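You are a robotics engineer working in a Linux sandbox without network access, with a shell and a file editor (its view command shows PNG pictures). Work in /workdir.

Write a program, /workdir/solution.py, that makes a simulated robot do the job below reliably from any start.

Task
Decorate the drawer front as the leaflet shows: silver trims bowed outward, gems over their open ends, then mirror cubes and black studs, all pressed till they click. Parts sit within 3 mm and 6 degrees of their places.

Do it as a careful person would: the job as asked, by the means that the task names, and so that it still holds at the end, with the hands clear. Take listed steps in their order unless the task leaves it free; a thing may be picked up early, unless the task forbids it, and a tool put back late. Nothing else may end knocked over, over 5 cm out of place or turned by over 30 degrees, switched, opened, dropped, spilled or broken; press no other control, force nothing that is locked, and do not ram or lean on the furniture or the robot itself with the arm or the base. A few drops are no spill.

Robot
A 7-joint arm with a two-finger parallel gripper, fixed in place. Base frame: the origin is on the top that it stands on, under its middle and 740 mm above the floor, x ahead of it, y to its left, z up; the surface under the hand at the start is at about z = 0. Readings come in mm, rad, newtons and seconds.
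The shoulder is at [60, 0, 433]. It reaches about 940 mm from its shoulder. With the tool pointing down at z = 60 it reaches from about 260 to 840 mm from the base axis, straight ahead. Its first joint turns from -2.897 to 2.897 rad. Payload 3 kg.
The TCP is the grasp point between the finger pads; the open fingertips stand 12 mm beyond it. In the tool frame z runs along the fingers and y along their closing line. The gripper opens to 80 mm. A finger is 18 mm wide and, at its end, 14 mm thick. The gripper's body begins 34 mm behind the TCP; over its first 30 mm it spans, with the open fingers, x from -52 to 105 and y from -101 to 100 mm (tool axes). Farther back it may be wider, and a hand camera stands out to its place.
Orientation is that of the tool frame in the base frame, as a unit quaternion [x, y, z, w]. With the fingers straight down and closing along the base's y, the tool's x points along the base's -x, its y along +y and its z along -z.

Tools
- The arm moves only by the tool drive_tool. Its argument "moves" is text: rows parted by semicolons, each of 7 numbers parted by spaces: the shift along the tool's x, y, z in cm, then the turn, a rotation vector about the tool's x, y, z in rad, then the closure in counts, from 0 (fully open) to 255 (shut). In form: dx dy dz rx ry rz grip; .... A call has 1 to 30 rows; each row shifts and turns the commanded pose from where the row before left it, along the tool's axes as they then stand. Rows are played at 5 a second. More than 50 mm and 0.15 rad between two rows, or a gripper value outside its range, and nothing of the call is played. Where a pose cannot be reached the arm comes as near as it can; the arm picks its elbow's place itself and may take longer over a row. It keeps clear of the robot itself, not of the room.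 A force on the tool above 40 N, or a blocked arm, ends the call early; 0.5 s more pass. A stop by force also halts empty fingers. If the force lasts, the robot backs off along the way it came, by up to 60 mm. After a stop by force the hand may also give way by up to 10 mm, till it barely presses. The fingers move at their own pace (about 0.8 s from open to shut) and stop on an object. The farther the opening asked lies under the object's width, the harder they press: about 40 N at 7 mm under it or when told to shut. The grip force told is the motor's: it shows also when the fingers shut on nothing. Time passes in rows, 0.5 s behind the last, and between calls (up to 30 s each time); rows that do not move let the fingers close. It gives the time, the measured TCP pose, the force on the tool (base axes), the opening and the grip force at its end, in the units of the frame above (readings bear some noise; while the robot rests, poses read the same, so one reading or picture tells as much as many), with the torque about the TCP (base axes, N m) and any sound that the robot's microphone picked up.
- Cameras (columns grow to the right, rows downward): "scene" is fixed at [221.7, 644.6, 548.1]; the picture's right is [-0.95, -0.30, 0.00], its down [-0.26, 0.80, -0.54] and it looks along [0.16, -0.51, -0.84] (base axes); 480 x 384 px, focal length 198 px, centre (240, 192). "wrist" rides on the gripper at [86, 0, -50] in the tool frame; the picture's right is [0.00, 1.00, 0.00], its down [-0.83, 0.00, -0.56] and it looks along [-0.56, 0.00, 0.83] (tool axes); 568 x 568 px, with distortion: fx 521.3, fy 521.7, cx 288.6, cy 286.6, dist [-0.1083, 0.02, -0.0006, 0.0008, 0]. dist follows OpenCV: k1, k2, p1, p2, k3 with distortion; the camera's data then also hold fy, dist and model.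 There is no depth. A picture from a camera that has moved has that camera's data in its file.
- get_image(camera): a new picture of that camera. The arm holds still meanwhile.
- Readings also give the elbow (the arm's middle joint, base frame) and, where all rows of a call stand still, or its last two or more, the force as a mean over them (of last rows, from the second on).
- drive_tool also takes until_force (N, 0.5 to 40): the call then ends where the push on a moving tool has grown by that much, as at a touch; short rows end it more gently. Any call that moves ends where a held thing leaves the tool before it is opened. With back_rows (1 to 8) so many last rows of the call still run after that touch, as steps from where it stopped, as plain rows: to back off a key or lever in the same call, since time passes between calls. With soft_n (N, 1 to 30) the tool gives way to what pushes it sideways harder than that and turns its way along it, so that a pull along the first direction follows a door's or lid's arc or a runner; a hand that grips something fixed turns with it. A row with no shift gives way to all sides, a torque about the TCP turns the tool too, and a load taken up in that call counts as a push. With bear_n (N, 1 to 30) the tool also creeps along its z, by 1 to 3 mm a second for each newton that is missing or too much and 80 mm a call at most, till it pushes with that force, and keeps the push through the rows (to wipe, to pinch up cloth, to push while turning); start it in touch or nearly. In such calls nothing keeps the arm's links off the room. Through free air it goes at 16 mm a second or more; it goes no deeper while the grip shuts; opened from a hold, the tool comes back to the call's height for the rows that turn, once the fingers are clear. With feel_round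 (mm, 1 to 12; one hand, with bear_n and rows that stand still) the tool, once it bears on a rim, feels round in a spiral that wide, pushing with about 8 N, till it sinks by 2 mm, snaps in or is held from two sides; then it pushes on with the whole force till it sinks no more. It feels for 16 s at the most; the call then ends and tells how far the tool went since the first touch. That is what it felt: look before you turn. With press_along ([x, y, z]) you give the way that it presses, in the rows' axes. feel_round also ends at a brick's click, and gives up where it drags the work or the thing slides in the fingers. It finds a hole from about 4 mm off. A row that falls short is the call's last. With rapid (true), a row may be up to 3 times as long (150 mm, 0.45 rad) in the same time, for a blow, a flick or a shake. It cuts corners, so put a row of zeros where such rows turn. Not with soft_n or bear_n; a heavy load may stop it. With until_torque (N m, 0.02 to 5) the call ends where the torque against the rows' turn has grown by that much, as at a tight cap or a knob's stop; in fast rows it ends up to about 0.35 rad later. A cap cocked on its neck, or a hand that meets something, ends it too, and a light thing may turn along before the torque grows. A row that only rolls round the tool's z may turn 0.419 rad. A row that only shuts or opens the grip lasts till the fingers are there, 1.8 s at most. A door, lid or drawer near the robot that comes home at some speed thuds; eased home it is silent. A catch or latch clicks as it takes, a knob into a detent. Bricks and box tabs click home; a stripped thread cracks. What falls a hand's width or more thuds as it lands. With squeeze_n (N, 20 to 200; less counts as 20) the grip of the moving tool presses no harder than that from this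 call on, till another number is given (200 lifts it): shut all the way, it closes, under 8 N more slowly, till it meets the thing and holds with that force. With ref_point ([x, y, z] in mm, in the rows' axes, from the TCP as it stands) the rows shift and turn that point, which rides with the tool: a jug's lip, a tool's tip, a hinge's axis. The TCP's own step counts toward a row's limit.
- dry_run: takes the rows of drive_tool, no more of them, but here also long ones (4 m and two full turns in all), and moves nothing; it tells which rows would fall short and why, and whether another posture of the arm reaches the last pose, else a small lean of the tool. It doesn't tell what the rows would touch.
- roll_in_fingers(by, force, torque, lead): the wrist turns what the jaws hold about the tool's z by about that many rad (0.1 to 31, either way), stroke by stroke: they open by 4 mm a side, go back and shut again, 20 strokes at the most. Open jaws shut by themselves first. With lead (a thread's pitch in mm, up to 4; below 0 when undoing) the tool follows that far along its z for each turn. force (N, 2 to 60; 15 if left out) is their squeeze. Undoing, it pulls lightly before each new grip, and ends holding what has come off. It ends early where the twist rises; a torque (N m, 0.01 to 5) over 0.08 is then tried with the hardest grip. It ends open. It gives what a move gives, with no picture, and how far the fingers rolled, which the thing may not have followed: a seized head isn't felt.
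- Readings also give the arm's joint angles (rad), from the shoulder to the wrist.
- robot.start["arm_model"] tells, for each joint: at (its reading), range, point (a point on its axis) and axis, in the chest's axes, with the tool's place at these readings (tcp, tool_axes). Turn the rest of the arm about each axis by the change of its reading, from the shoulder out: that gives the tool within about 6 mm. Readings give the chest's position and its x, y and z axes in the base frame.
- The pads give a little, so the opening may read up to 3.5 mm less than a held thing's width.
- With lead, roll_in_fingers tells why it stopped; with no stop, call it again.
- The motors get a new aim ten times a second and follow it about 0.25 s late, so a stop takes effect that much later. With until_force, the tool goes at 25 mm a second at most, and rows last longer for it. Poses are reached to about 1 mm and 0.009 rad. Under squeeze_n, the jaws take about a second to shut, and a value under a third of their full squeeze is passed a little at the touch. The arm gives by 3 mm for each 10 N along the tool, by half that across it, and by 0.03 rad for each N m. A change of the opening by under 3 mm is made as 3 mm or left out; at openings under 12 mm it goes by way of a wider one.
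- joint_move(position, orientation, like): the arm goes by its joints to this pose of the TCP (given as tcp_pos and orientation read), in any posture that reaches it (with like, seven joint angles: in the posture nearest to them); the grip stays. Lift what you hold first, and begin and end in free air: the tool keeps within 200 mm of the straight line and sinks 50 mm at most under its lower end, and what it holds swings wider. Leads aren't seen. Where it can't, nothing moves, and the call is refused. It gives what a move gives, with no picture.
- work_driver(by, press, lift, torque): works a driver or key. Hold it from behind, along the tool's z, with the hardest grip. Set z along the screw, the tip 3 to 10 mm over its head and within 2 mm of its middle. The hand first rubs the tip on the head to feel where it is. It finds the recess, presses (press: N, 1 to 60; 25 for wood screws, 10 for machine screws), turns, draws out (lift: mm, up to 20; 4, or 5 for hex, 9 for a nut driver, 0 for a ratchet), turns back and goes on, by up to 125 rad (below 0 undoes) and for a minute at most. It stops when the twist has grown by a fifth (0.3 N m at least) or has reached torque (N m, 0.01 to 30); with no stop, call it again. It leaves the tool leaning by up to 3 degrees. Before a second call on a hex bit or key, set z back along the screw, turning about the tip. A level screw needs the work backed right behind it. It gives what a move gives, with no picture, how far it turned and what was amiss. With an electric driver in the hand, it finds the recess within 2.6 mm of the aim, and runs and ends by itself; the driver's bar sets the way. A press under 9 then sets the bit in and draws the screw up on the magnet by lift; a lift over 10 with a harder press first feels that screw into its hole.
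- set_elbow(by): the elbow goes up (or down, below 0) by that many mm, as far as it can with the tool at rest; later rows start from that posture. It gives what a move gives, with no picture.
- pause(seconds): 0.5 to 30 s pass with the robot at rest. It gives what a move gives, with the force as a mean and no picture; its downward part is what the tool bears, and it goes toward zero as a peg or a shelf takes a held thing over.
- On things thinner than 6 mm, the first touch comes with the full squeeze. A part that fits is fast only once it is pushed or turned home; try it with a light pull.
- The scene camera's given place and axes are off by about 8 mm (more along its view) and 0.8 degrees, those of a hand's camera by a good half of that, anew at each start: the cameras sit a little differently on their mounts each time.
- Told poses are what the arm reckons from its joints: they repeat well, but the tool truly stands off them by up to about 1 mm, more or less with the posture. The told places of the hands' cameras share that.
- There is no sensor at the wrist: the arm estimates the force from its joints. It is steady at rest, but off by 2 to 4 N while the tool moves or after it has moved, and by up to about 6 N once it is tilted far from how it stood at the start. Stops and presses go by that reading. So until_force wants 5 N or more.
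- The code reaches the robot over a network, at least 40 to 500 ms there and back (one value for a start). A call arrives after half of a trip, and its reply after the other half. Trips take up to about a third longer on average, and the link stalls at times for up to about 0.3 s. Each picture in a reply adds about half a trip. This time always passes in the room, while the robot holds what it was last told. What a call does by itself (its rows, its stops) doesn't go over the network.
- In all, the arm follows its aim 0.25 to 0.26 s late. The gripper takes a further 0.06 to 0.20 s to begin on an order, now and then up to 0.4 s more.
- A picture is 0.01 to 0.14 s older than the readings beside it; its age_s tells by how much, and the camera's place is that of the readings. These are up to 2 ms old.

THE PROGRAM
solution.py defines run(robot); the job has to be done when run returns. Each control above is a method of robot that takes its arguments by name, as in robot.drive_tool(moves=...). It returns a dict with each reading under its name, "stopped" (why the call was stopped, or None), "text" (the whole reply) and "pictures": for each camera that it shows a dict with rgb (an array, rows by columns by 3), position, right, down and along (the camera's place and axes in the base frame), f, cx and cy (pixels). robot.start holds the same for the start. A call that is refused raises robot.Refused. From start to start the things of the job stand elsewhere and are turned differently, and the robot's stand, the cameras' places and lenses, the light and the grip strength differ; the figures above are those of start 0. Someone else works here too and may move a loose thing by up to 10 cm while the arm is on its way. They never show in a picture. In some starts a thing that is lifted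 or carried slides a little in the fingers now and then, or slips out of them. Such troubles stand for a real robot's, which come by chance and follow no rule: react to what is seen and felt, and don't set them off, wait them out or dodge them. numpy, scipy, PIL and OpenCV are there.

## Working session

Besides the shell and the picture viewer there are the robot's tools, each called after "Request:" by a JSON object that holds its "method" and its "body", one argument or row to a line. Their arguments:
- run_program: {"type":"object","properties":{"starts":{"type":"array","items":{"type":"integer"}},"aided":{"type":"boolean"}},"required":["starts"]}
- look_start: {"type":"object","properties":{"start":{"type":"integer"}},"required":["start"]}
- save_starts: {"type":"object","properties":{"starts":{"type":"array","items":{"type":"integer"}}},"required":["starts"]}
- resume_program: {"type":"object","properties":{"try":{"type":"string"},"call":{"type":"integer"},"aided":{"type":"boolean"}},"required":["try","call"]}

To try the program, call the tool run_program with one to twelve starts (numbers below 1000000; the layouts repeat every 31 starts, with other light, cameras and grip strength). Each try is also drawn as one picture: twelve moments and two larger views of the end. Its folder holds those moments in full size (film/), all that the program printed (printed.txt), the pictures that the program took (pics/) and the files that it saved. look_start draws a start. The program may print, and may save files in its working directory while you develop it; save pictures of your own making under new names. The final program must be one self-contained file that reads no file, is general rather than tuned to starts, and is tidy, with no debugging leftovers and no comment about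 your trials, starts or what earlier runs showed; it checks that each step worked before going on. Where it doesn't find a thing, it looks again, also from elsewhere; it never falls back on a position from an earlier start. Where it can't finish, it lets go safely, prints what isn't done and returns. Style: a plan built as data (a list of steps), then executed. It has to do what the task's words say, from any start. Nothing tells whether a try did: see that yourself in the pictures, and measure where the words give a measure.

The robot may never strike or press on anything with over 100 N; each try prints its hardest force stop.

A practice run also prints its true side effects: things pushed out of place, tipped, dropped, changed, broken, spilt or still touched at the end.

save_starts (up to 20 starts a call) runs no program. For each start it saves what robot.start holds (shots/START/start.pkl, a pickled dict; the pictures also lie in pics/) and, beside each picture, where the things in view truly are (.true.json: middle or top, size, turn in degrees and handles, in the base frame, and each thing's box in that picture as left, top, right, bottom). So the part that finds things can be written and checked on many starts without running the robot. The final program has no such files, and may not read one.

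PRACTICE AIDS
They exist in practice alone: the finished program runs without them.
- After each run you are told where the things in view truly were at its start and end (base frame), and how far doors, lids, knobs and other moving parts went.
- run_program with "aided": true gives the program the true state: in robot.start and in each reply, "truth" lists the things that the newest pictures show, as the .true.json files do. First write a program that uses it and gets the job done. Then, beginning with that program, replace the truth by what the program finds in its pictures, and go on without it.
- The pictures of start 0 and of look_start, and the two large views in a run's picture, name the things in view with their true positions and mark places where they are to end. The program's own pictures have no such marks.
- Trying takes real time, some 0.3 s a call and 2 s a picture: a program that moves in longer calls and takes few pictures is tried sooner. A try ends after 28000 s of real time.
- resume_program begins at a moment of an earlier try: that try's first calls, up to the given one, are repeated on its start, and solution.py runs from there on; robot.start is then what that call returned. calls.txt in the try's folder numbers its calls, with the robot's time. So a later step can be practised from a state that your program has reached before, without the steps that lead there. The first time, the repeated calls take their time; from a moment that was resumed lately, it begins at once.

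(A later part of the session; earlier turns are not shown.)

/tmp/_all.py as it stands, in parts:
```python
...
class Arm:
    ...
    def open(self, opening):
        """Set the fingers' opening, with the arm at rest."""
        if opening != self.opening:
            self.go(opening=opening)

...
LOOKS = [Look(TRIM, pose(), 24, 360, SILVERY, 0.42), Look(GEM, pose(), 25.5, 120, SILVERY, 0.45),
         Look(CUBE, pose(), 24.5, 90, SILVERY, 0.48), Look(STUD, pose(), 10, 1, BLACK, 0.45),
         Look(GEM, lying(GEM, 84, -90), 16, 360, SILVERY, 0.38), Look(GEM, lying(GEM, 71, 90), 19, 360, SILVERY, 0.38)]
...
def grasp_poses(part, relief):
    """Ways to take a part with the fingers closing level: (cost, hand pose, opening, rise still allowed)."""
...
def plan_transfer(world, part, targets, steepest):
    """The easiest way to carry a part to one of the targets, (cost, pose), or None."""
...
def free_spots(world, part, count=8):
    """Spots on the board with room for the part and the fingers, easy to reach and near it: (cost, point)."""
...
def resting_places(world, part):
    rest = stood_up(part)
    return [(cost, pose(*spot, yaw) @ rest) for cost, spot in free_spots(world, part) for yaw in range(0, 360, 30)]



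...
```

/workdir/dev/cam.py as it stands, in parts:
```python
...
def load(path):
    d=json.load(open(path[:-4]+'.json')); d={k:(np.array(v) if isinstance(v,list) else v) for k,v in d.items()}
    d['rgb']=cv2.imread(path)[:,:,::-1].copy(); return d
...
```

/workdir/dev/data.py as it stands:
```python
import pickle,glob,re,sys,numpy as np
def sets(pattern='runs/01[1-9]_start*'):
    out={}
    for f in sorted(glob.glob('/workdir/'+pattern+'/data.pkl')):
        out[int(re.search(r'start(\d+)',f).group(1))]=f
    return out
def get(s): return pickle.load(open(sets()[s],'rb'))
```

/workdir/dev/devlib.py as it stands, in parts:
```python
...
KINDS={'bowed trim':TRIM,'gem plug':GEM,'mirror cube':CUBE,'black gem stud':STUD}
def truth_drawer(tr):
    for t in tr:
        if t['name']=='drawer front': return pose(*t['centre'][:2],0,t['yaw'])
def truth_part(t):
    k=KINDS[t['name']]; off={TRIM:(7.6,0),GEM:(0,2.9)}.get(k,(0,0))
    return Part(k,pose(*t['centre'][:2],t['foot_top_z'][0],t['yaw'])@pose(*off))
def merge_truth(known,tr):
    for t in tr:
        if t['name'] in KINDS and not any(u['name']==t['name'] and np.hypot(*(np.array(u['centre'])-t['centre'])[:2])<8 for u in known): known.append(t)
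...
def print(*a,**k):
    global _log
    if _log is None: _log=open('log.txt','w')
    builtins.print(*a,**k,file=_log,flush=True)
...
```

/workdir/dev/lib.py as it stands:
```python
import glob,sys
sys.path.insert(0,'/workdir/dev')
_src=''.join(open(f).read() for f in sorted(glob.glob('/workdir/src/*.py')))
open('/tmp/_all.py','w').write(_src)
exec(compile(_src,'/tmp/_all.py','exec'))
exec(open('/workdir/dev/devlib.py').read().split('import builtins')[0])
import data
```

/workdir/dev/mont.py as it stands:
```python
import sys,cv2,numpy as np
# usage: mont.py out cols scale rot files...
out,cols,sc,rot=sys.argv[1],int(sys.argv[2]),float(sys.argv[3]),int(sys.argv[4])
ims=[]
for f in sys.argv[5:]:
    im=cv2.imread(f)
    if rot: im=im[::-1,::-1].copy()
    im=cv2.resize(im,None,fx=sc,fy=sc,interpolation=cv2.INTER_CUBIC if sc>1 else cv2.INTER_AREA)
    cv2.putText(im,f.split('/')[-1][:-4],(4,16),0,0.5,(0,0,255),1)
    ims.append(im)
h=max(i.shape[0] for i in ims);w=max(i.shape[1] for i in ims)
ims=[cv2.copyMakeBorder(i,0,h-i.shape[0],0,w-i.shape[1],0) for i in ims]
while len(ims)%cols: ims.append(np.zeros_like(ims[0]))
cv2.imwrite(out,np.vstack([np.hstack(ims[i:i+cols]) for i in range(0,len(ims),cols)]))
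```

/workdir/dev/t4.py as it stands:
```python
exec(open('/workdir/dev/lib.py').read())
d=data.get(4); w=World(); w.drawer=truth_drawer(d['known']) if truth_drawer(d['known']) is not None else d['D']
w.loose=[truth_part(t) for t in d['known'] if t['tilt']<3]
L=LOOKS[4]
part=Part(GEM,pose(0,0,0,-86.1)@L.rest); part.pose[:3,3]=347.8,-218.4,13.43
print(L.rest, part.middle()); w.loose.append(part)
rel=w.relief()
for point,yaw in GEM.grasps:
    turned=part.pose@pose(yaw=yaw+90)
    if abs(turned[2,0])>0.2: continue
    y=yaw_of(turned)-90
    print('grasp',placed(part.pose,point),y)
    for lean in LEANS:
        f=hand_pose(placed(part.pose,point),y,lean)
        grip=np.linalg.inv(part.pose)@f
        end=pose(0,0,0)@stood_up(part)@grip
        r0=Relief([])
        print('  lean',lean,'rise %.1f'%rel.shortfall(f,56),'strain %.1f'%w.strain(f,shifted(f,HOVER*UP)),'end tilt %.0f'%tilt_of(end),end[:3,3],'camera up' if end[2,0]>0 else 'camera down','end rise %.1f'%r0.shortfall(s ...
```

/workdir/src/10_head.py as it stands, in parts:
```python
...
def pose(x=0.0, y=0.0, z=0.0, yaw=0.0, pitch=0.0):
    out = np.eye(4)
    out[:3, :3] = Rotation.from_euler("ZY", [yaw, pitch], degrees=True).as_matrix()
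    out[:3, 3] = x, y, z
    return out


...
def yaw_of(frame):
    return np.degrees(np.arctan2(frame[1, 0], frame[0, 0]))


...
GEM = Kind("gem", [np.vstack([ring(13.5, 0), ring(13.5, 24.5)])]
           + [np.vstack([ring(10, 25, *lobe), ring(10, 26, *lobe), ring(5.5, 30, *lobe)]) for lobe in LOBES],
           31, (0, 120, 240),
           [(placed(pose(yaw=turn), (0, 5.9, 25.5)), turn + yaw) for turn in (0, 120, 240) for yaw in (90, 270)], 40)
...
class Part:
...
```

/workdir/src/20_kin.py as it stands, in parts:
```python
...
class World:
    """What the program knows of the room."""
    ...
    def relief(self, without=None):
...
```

```bash
cd /workdir && cat >> dev/t4.py <<'E'
print('----')
print(free_spots(w,part))
t0=time.time(); tr=plan_transfer(w,part,resting_places(w,part),66); print(tr,time.time()-t0)
print([ (round(c,2),f[:3,2],o,m) for c,f,o,m in grasp_poses(part,rel)][:30])
E
python dev/t4.py | sed -n '/----/,$p' | cut -c1-1500; grep "^search" runs/021_start4/log.txt | cut -c1-1200
```

```text
----
[(np.float64(0.3422545931259776), array([ 365., -145.,   10.])), (np.float64(0.40236150489951217), array([410., -70.,  10.])), (np.float64(0.543778245818091), array([410., -10.,  10.])), (np.float64(0.9311522477967686), array([350., -85.,  10.])), (np.float64(1.0289304295911692), array([ 305., -145.,   10.])), (np.float64(1.220162415894102), array([350., -25.,  10.])), (np.float64(1.3511896723350874), array([395., 320.,  10.])), (np.float64(1.7603624713748585), array([380., 485.,  10.]))]
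Transfer(part=Part(kind=Kind(name='gem', solids=[array([[ 13.5 ,   0.  ,   0.  ],
       [ 12.84,   4.17,   0.  ],
       [ 10.92,   7.94,   0.  ],
       [  7.94,  10.92,   0.  ],
       [  4.17,  12.84,   0.  ],
       [  0.  ,  13.5 ,   0.  ],
       [ -4.17,  12.84,   0.  ],
       [ -7.94,  10.92,   0.  ],
       [-10.92,   7.94,   0.  ],
       [-12.84,   4.17,   0.  ],
       [-13.5 ,   0.  ,   0.  ],
       [-12.84,  -4.17,   0.  ],
       [-10.92,  -7.94,   0.  ],
       [ -7.94, -10.92,   0.  ],
       [ -4.17, -12.84,   0.  ],
       [ -0.  , -13.5 ,   0.  ],
       [  4.17, -12.84,   0.  ],
       [  7.94, -10.92,   0.  ],
       [ 10.92,  -7.94,   0.  ],
       [ 12.84,  -4.17,   0.  ],
       [ 13.5 ,   0.  ,  24.5 ],
       [ 12.84,   4.17,  24.5 ],
       [ 10.92,   7.94,  24.5 ],
       [  7.94,  10.92,  24.5 ],
       [  4.17,  12.84,  24.5 ],
       [  0.  ,  13.5 ,  24.5 ],
       [ -4.17,  12.84,  24.5 ],
       [ -7.94,  10.92,  24.5 ],
       [-10.92,   7.94,  24.5 ],
       [-12.84,   4.17,  24.5 ],
       [-13.5 ,   0.  ,  24.5 ],
       [-12.84,  -4.17,  24.5 ],
       [-10.92,  -7.94,  24.5 ],
       [ -7.94, -10.92,  24.5 ],
       [ -4.17, -12.84,  24.5 ],
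       [ -0.  , -13.5 ,  24.5 ],
       [  4.17, -12.84,  24.5 ],
       [  7.94, -10.92,  24.5 ],
       [ 10.92,  -7.94,  24.5 ],
       [ 12.84,  -4.17,  24.5 ]]), array([[ 10.  , -11.8 ,  25.  ],
       [  9.51,  -8.71,  25.  ],
       [  8.09,  -5.92,  25.  ],
       [  5.88,  -3.71,  25.  ],
       [  3.09,  -2.29,  25.  ],
       [  0.  ,  -1.8 ,  25.  ],
       [ -3.09,  -2.29,  25.  ],
       [ -5.88,  -3.71,  25.  ],
       [ -8.09,  -5.92,  25.  ],
       [ -9.51,  -8.71,  25.  ],
       [-10.  , -11.8 ,  25.  ],
       [ -9.51, -14.89,  25.  ],
       [ -8.09, -17.68,  25.  ],
       [ -5.88, -19.89,  25.  ],
       [ -3.09, -21.31,  25.  ],
       [ -0.  , -21.8 ,  25.  ],
       [  3.09, -21.31,  25.  ],
       [  5.88, -19.89,  25.  ],
       [  8.09, -17.68,  25.  ],
       [  9.51, -14.89,  25.  ],
       [ 10.  , -11.8 ,  26.  ],
       [  9.51,  -8.71,  26.  ],
       [  8.09,  -5.92,  26.  ],
       [  5.88,  -3.71,  26.  ],
       [  3.09,  -2.29,  26.  ],
       [  0.  ,  -1.8 ,  26.  ],
       [ -3.09,  -2.29,  26.  ],
       [ -5.88,  -3.71,  26.  ],
       [ -8.09,  -5.92,  26.  ],
       [ -9.51,  -8.71,  26.  ],
       [-10.  , -11.8 ,  26.  ],
       [ -9.51, -14.89,  26.  ],
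       [ -8.09, -17.68,  26.  ],
       [ -5.88, -19.89,  26.  ],
       [ -3.09, -21.31,  26.  ],
       [ -0.  , -21.8 ,  26.  ],
       [  3.09, -21.31,  26.  ],
       [  5.88, -19.89,  26.  ],
       [  8.09, -17.68,  26.  ],
       [  9.51, -14.89,  26.  ],
       [  5.5 , -11.8 ,  30.  ],
       [  5.23, -10.1 ,  30.  ],
       [  4.45,  -8.57,  30.  ],
       [  3.23,  -7.35,  30.  ],
       [  1.7 ,  -6.57,  30.  ],
       [  0.  ,  -6.3 ,  30.  ],
       [ -1.7 ,  -6.57,  30.  ],
       [ -3.23,  -7.35,  30.  ],
       [ -4.45,  -8.57,  30.  ],
       [ -5.23, -10.1 ,  30.  ],
       [ -5.5 , -11.8 ,  30.  ],
       [ -5.23, -13.5 ,  30.  ],
       [ -4.45, -15.03,  30.  ],
       [ -3.23, -16.25,  30.  ],
       [ -1.7 , -17.03,  30.  ],
       [ -0.  , -17.3 ,  30.  ],
       [  1.7 , -17.03,  30.  ],
       [  3.23, -16.25,  30.  ],
       [  4.45, -15.03,  30.  ],
       [  5.23, -13.5 ,  30.  ]]), array([[20.2 ,  5.9 , 25.  ],
       [19.71,  8.99, 25.  ],
       [18.29, 11.78, 25.  ],
       [16.08, 13.99, 25.  ],
       [13.29, 15.41, 25.  ],
       [10.2 , 15.9 , 25.  ],
       [ 7.11, 15.41, 25.  ],
       [ 4.32, 13.99, 25.  ],
       [ 2.11, 11.78, 25.  ],
       [ 0.69,  8.99, 25.  ],
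       [ 0.2 ,  5.9 , 25.  ],
       [ 0.69,  2.81, 25.  ],
       [ 2.11,  0.02, 25.  ],
       [ 4.32, -2.19, 25.  ],
       [ 7.11, -3.61, 25.  ],
       [10.2 , -4.1 , 25.  ],
       [13.29, -3.61, 25.  ],
       [16.08, -2.19, 25.  ],
       [18.29,  0.02, 25.  ],
       [19.71,  2.81, 25.  ],
       [20.2 ,  5.9 , 26.  ],
       [19.71,  8.99, 26.  ],
       [18.29, 11.78, 26.  ],
       [16.08, 13.99, 26.  ],
       [13.29, 15.41, 26.  ],
       [10.2 , 15.9 , 26.  ],
       [ 7.11, 15.41, 26.  ],
       [ 4.32, 13.99, 26.  ],
       [ 2.11, 11.78, 26.  ],
       [ 0.69,  8.99, 26.  ],
       [ 0.2 ,  5.9 , 26.  ],
       [ 0.69,  2.81, 26.  ],
       [ 2.11,  0.02, 26.  ],
       [ 4.32, -2.19, 26.  ],
       [ 7.11, -3.61, 26.  ],
       [10.2 , -4.1 , 26.  ],
       [13.29, -3.61, 26.  ],
       [16.08, -2.19, 26.  ],
       [18.29,  0.02, 26.  ],
       [19.71,  2.81, 26.  ],
       [15.7 ,  5.9 , 30.  ],
       [15.43,  7.6 , 30.  ],
       [14.65,  9.13, 30.  ],
       [13.43, 10.35, 30.  ],
       [11.9 , 11.13, 30.  ],
       [10.2 , 11.4 , 30.  ],
       [ 8.5 , 11.13, 30.  ],
       [ 6.97, 10.35, 30.  ],
       [ 5.75,  9.13, 30.  ],
       [ 4.97,  7.6 , 30.  ],
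       [ 4.7 ,  5.9 , 30.  ],
       [ 4.97,  4.2 , 30.  ],
       [ 5.75,  2.67, 30.  ],
       [ 6.97,  1.45, 30.  ],
       [ 8.5 ,  0.67, 30.  ],
       [10.2 ,  0.4 , 30.  ],
       [11.9 ,  0.67, 30.  ],
       [13.43,  1.45, 30.  ],
       [14.65,  2.67, 30.  ],
       [15.43,  4.2 , 30.  ]]), array([[ -0.2 ,   5.9 ,  25.  ],
       [ -0.69,   8.99,  25.  ],
       [ -2.11,  11.78,  25.  ],
       [ -4.32,  13.99,  25.  ],
       [ -7.11,  15.41,  25.  ],
       [-10.2 ,  15.9 ,  25.  ],
       [-13.29,  15.41,  25.  ],
       [-16.08,  13.99,  25.  ],
       [-18.29,  11.78,  25.  ],
       [-19.71,   8.99,  25.  ],
       [-20.2 ,   5.9 ,  25.  ],
       [-19.71,   2.81,  25.  ],
       [-18.29,   0.02,  25.  ],
       [-16.08,  -2.19,  25.  ],
       [-13.29,  -3.61,  25.  ],
       [-10.2 ,  -4.1 ,  25.  ],
       [ -7.11,  -3.61,  25.  ],
       [ -4.32,  -2.19,  25.  ],
       [ -2.11,   0.02,  25.  ],
       [ -0.69,   2.81,  25.  ],
       [ -0.2 ,   5.9 ,  26.  ],
       [ -0.69,   8.99,  26.  ],
       [ -2.11,  11.78,  26.  ],
       [ -4.32,  13.99,  26.  ],
       [ -7.11,  15.41,  26.  ],
       [-10.2 ,  15.9 ,  26.  ],
       [-13.29,  15.41,  26.  ],
       [-16.08,  13.99,  26.  ],
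       [-18.29,  11.78,  26.  ],
       [-19.71,   8.99,  26.  ],
       [-20.2 ,   5.9 ,  26.  ],
       [-19.71,   2.81,  26.  ],
       [-18.29,   0.02,  26.  ],
       [-16.08,  -2.19,  26.  ],
       [-13.29,  -3.61,  26.  ],
       [-10.2 ,  -4.1 ,  26.  ],
       [ -7.11,  -3.61,  26.  ],
       [ -4.32,  -2.19,  26.  ],
       [ -2.11,   0.02,  26.  ],
       [ -0.69,   2.81,  26.  ],
       [ -4.7 ,   5.9 ,  30.  ],
       [ -4.97,   7.6 ,  30.  ],
       [ -5.75,   9.13,  30.  ],
       [ -6.97,  10.35,  30.  ],
       [ -8.5 ,  11.13,  30.  ],
       [-10.2 ,  11.4 ,  30.  ],
       [-11.9 ,  11.13,  30.  ],
       [-13.43,  10.35,  30.  ],
       [-14.65,   9.13,  30.  ],
       [-15.43,   7.6 ,  30.  ],
       [-15.7 ,   5.9 ,  30.  ],
       [-15.43,   4.2 ,  30.  ],
       [-14.65,   2.67,  30.  ],
       [-13.43,   1.45,  30.  ],
       [-11.9 ,   0.67,  30.  ],
       [-10.2 ,   0.4 ,  30.  ],
       [ -8.5 ,   0.67,  30.  ],
       [ -6.97,   1.45,  30.  ],
       [ -5.75,   2.67,  30.  ],
       [ -4.97,   4.2 ,  30.  ]])], height=31, turns=(0, 120, 240), grasps=[(array([ 0. ,  5.9, 25.5]), 90), (array([ 0. ,  5.9, 25.5]), 270), (array([-5.11, -2.95, 25.5 ]), 210), (array([-5.11, -2.95, 25.5 ]), 390), (array([ 5.11, -2.95, 25.5 ]), 330), (array([ 5.11, -2.95, 25.5 ]), 510)], width=40), pose=array([[  -1.  ,    0.01,    0.07,  347.8 ],
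       [  -0.07,   -0.1 ,   -0.99, -218.4 ],
       [  -0.  ,   -0.99,    0.1 ,   13.43],
       [   0.  ,    0.  ,    0.  ,    1.  ]])), grasp=array([[  -0.04,    1.  ,   -0.05,  349.57],
       [   0.64,    0.07,    0.76, -244.32],
       [   0.77,    0.  ,   -0.64,   16.11],
       [   0.  ,    0.  ,    0.  ,    1.  ]]), opening=56, target=array([[  -0.  ,   -0.99,   -0.14,  367.16],
       [   1.  ,   -0.  ,    0.  , -145.  ],
       [  -0.  ,   -0.14,    0.99,   11.88],
       [   0.  ,    0.  ,    0.  ,    1.  ]]), cost=np.float64(2.581757416249443)) 0.4295969009399414
[(np.float64(0.16), array([ 0., -0., -1.]), 56, np.float64(4.727796630652348)), (np.float64(0.54), array([ 0., -0., -1.]), 56, np.float64(4.727796630652348)), (np.float64(0.54), array([ 0., -0., -1.]), 56, np.float64(4.727796630652348)), (np.float64(0.23), array([-0.01,  0.17, -0.98]), 56, np.float64(3.3472699955034777)), (np.float64(0.61), array([-0.01,  0.17, -0.98]), 56, np.float64(3.3472699955034777)), (np.float64(0.61), array([-0.01,  0.17, -0.98]), 56, np.float64(3.3472699955034777)), (np.float64(0.23), array([ 0.01, -0.17, -0.98]), 56, np.float64(3.3472699955034777)), (np.float64(0.61), array([ 0.01, -0.17, -0.98]), 56, np.float64(3.3472699955034777)), (np.float64(0.61), array([ 0.01, -0.17, -0.98]), 56, np.float64(3.3472699955034777)), (np.float64(0.28), array([-0.02,  0.34, -0.94]), 56, np.float64(2.37330389129043)), (np.float64(0.66), array([-0.02,  0.34, -0.94]), 56, np.float64(2.37330389129043)), (np.float64(0.66), array([-0.02,  0.34, -0.94]), 56, np.float64(2.37330389129043)), (np.float64(0.28), array([ 0.02, -0.34, -0.94]), 56, np.float64(2.373303891290428)), (np.float64(0.66), array([ 0.02, -0.34, -0.94]), 56, np.float64(2.373303891290428)), (np.float64(0.66), array([ 0.02, -0.34, -0.94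]), 56, np.float64(2.373303891290428)), (np.float64(0.31), array([-0.03,  0.5 , -0.87]), 56, np.float64(1.835491785239082)), (np.float64(0.68), array([-0.03,  0.5 , -0.87]), 56, np.float64(1.835491785239082)), (np.float64(0.68), array([-0.03,  0.5 , -0.87]), 56, np.float64(1.835
search [('gem', array([384., 172.,  10.]), np.True_), ('stud', array([385., -14.,  10.]), np.True_), ('gem', array([465.,  91.,  13.]), np.False_), ('cube', array([ 84., 134.,  10.]), np.True_), ('cube', array([190., 150.,  10.]), np.True_), ('trim', array([307., -24.,  10.]), np.True_), ('cube', array([-19., 152.,  10.]), np.True_), ('cube', array([-175.,  139.,   10.]), np.True_), ('gem', array([-339.,  152.,   10.]), np.True_), ('gem', array([-406.,  156.,   10.]), np.True_), ('stud', array([-420.,  -22.,   10.]), np.True_), ('trim', array([-292.,  -26.,   10.]), np.True_)]
```

```bash
cd /workdir && cat src/*.py dev/devlib.py > /tmp/cur.py; diff runs/021_start4/solution.py /tmp/cur.py | head -30; ls runs/021_start4/pics | tail -4;  python dev/mont.py dev/a.png 2 1 0 $(ls runs/021_start4/pics/*wrist.png | tail -1) runs/021_start4/film/$(ls runs/021_start4/film | tail -1)
```

```text
111c111
< ROBOT_PLATE = block(-200, 150, -125, 220, 75, 100)
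---
> ROBOT_PLATE = block(-200, 148, -133, 218, 68, 100)
318c318
<         leaflet = np.maximum.reduce([(221 + 0.725 * z - y) * 0.81, z - 270, abs(x) - 225])
---
>         leaflet = np.maximum.reduce([(219 + 0.5 * z - y) * 0.89, z - 270, abs(x) - 225])
1351c1351
<         w=arm.width
---
>         w=arm.width; q=arm.joints
1352a1353
>         if c=='joint_move': print('JM',SPY['n'],r['t'],q.tolist(),np.round(a['like'],3).tolist(),arm.joints.tolist())
218_wrist.json
218_wrist.png
221_wrist.json
221_wrist.png
```

View /workdir/dev/a.png

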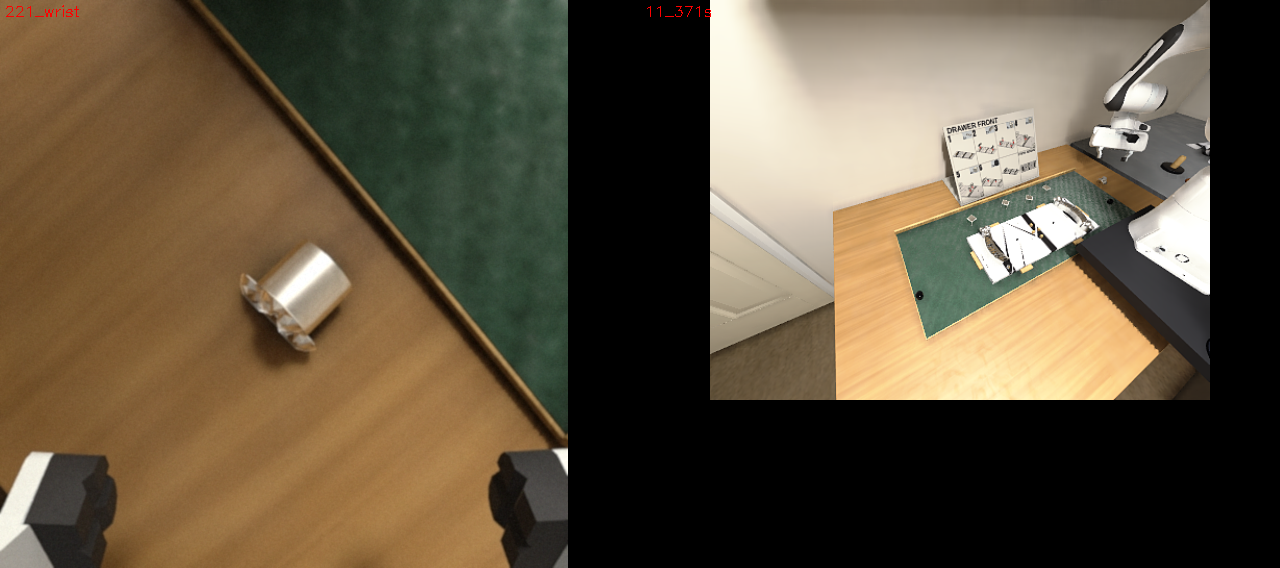

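```bash
cd /workdir && cat > dev/layouts.py <<'E'
import json
def layout(s):
    if s in data.sets():
        known=data.get(s)['known']; D=None
    else: known=[]
    for f in sorted(glob.glob(f'/workdir/shots/{s}/pics/*.true.json')):
        tr=json.load(open(f))['things']; merge_truth(known,tr)
        if truth_drawer(tr) is not None: D=truth_drawer(tr)
    w=World(); w.drawer=D
    for t in known:
        if t['name'] not in KINDS: continue
        if t['tilt']<3: w.loose.append(truth_part(t))
        else:
            L=LOOKS[4 if t['tilt']>78 else 5]
            w.loose.append(Part(GEM,pose(*t['centre'][:2],0,t['yaw']-80)@L.rest))
    return w
E
cat > dev/t5.py <<'E'
exec(open('/workdir/dev/lib.py').read()); exec(open('/workdir/dev/layouts.py').read())
tiles=[]
for s in range(31):
    w=layout(s); r=w.relief().heights
    im=cv2.applyColorMap(np.uint8(np.clip(r*3.5,0,255)),cv2.COLORMAP_TURBO)
    im=im[400:1800,300:1200].transpose(1,0,2)[::-1,::-1]
    im=cv2.resize(im,None,fx=.22,fy=.22,interpolation=cv2.INTER_AREA); cv2.putText(im,'%d n%d y%.0f'%(s,len(w.loose),yaw_of(w.drawer)),(4,190),0,.5,(255,255,255),1); tiles.append(im)
while len(tiles)%5: tiles.append(tiles[0]*0)
cv2.imwrite('dev/a.png',np.vstack([np.hstack(tiles[i:i+5]) for i in range(0,len(tiles),5)]))
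E
python dev/t5.py
```

```text
Traceback (most recent call last):
  File "/workdir/dev/t5.py", line 4, in <module>
    w=layout(s); r=w.relief().heights
  File "<string>", line 9, in layout
UnboundLocalError: cannot access local variable 'D' where it is not associated with a value
```

View /workdir/dev/a.png

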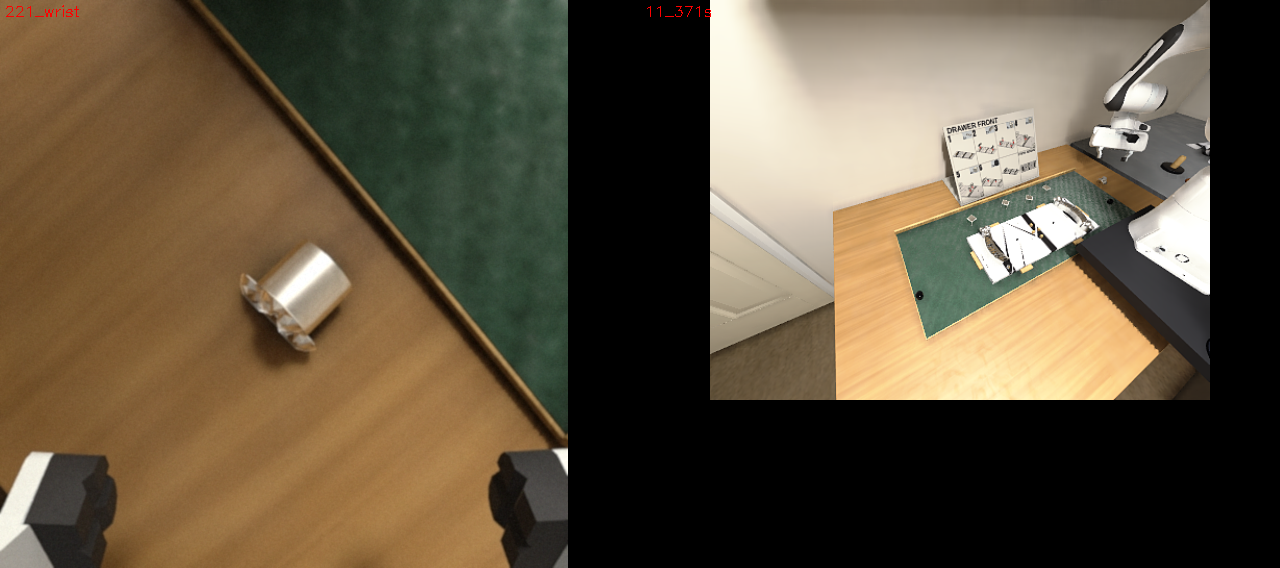

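```bash
cd /workdir && python - <<'E'
p='dev/layouts.py'; s=open(p).read()
s=s.replace("    else: known=[]\n","    else: known=[]\n    D=None\n").replace("    w=World(); w.drawer=D","""        for t in tr:
            if D is None and t['name']=='green project board': D=pose(*t['centre'][:2],0,t['yaw'])@pose(0,-45)
    w=World(); w.drawer=D""")
open(p,'w').write(s)
E
python dev/t5.py
```

```text
Traceback (most recent call last):
  File "/workdir/dev/t5.py", line 7, in <module>
    im=cv2.resize(im,None,fx=.22,fy=.22,interpolation=cv2.INTER_AREA); cv2.putText(im,'%d n%d y%.0f'%(s,len(w.loose),yaw_of(w.drawer)),(4,190),0,.5,(255,255,255),1); tiles.append(im)
                                                                                                                     ~~~~~~^^^^^^^^^^
  File "/tmp/_all.py", line 53, in yaw_of
    return np.degrees(np.arctan2(frame[1, 0], frame[0, 0]))
                                 ~~~~~^^^^^^
TypeError: 'NoneType' object is not subscriptable
```

View /workdir/dev/a.png

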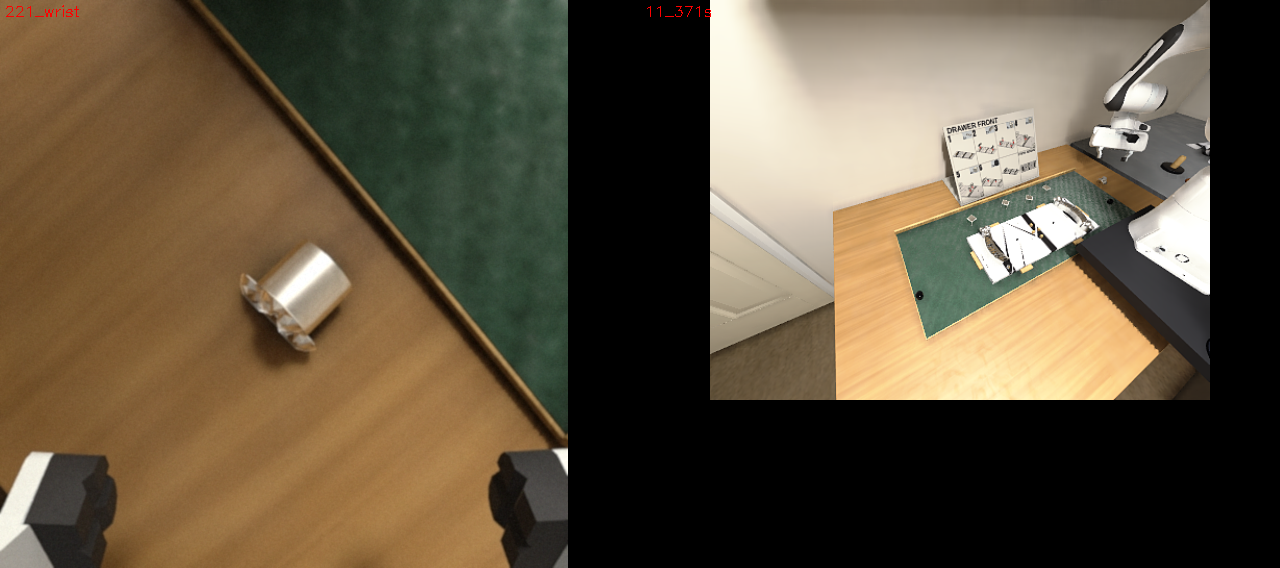

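```bash
cd /workdir && sed -i 's/w=layout(s); r=w.relief().heights/w=layout(s)\n    if w.drawer is None: print("no drawer",s); continue\n    r=w.relief().heights/' dev/t5.py && python dev/t5.py && echo ok
```

```text
no drawer 29
ok
```

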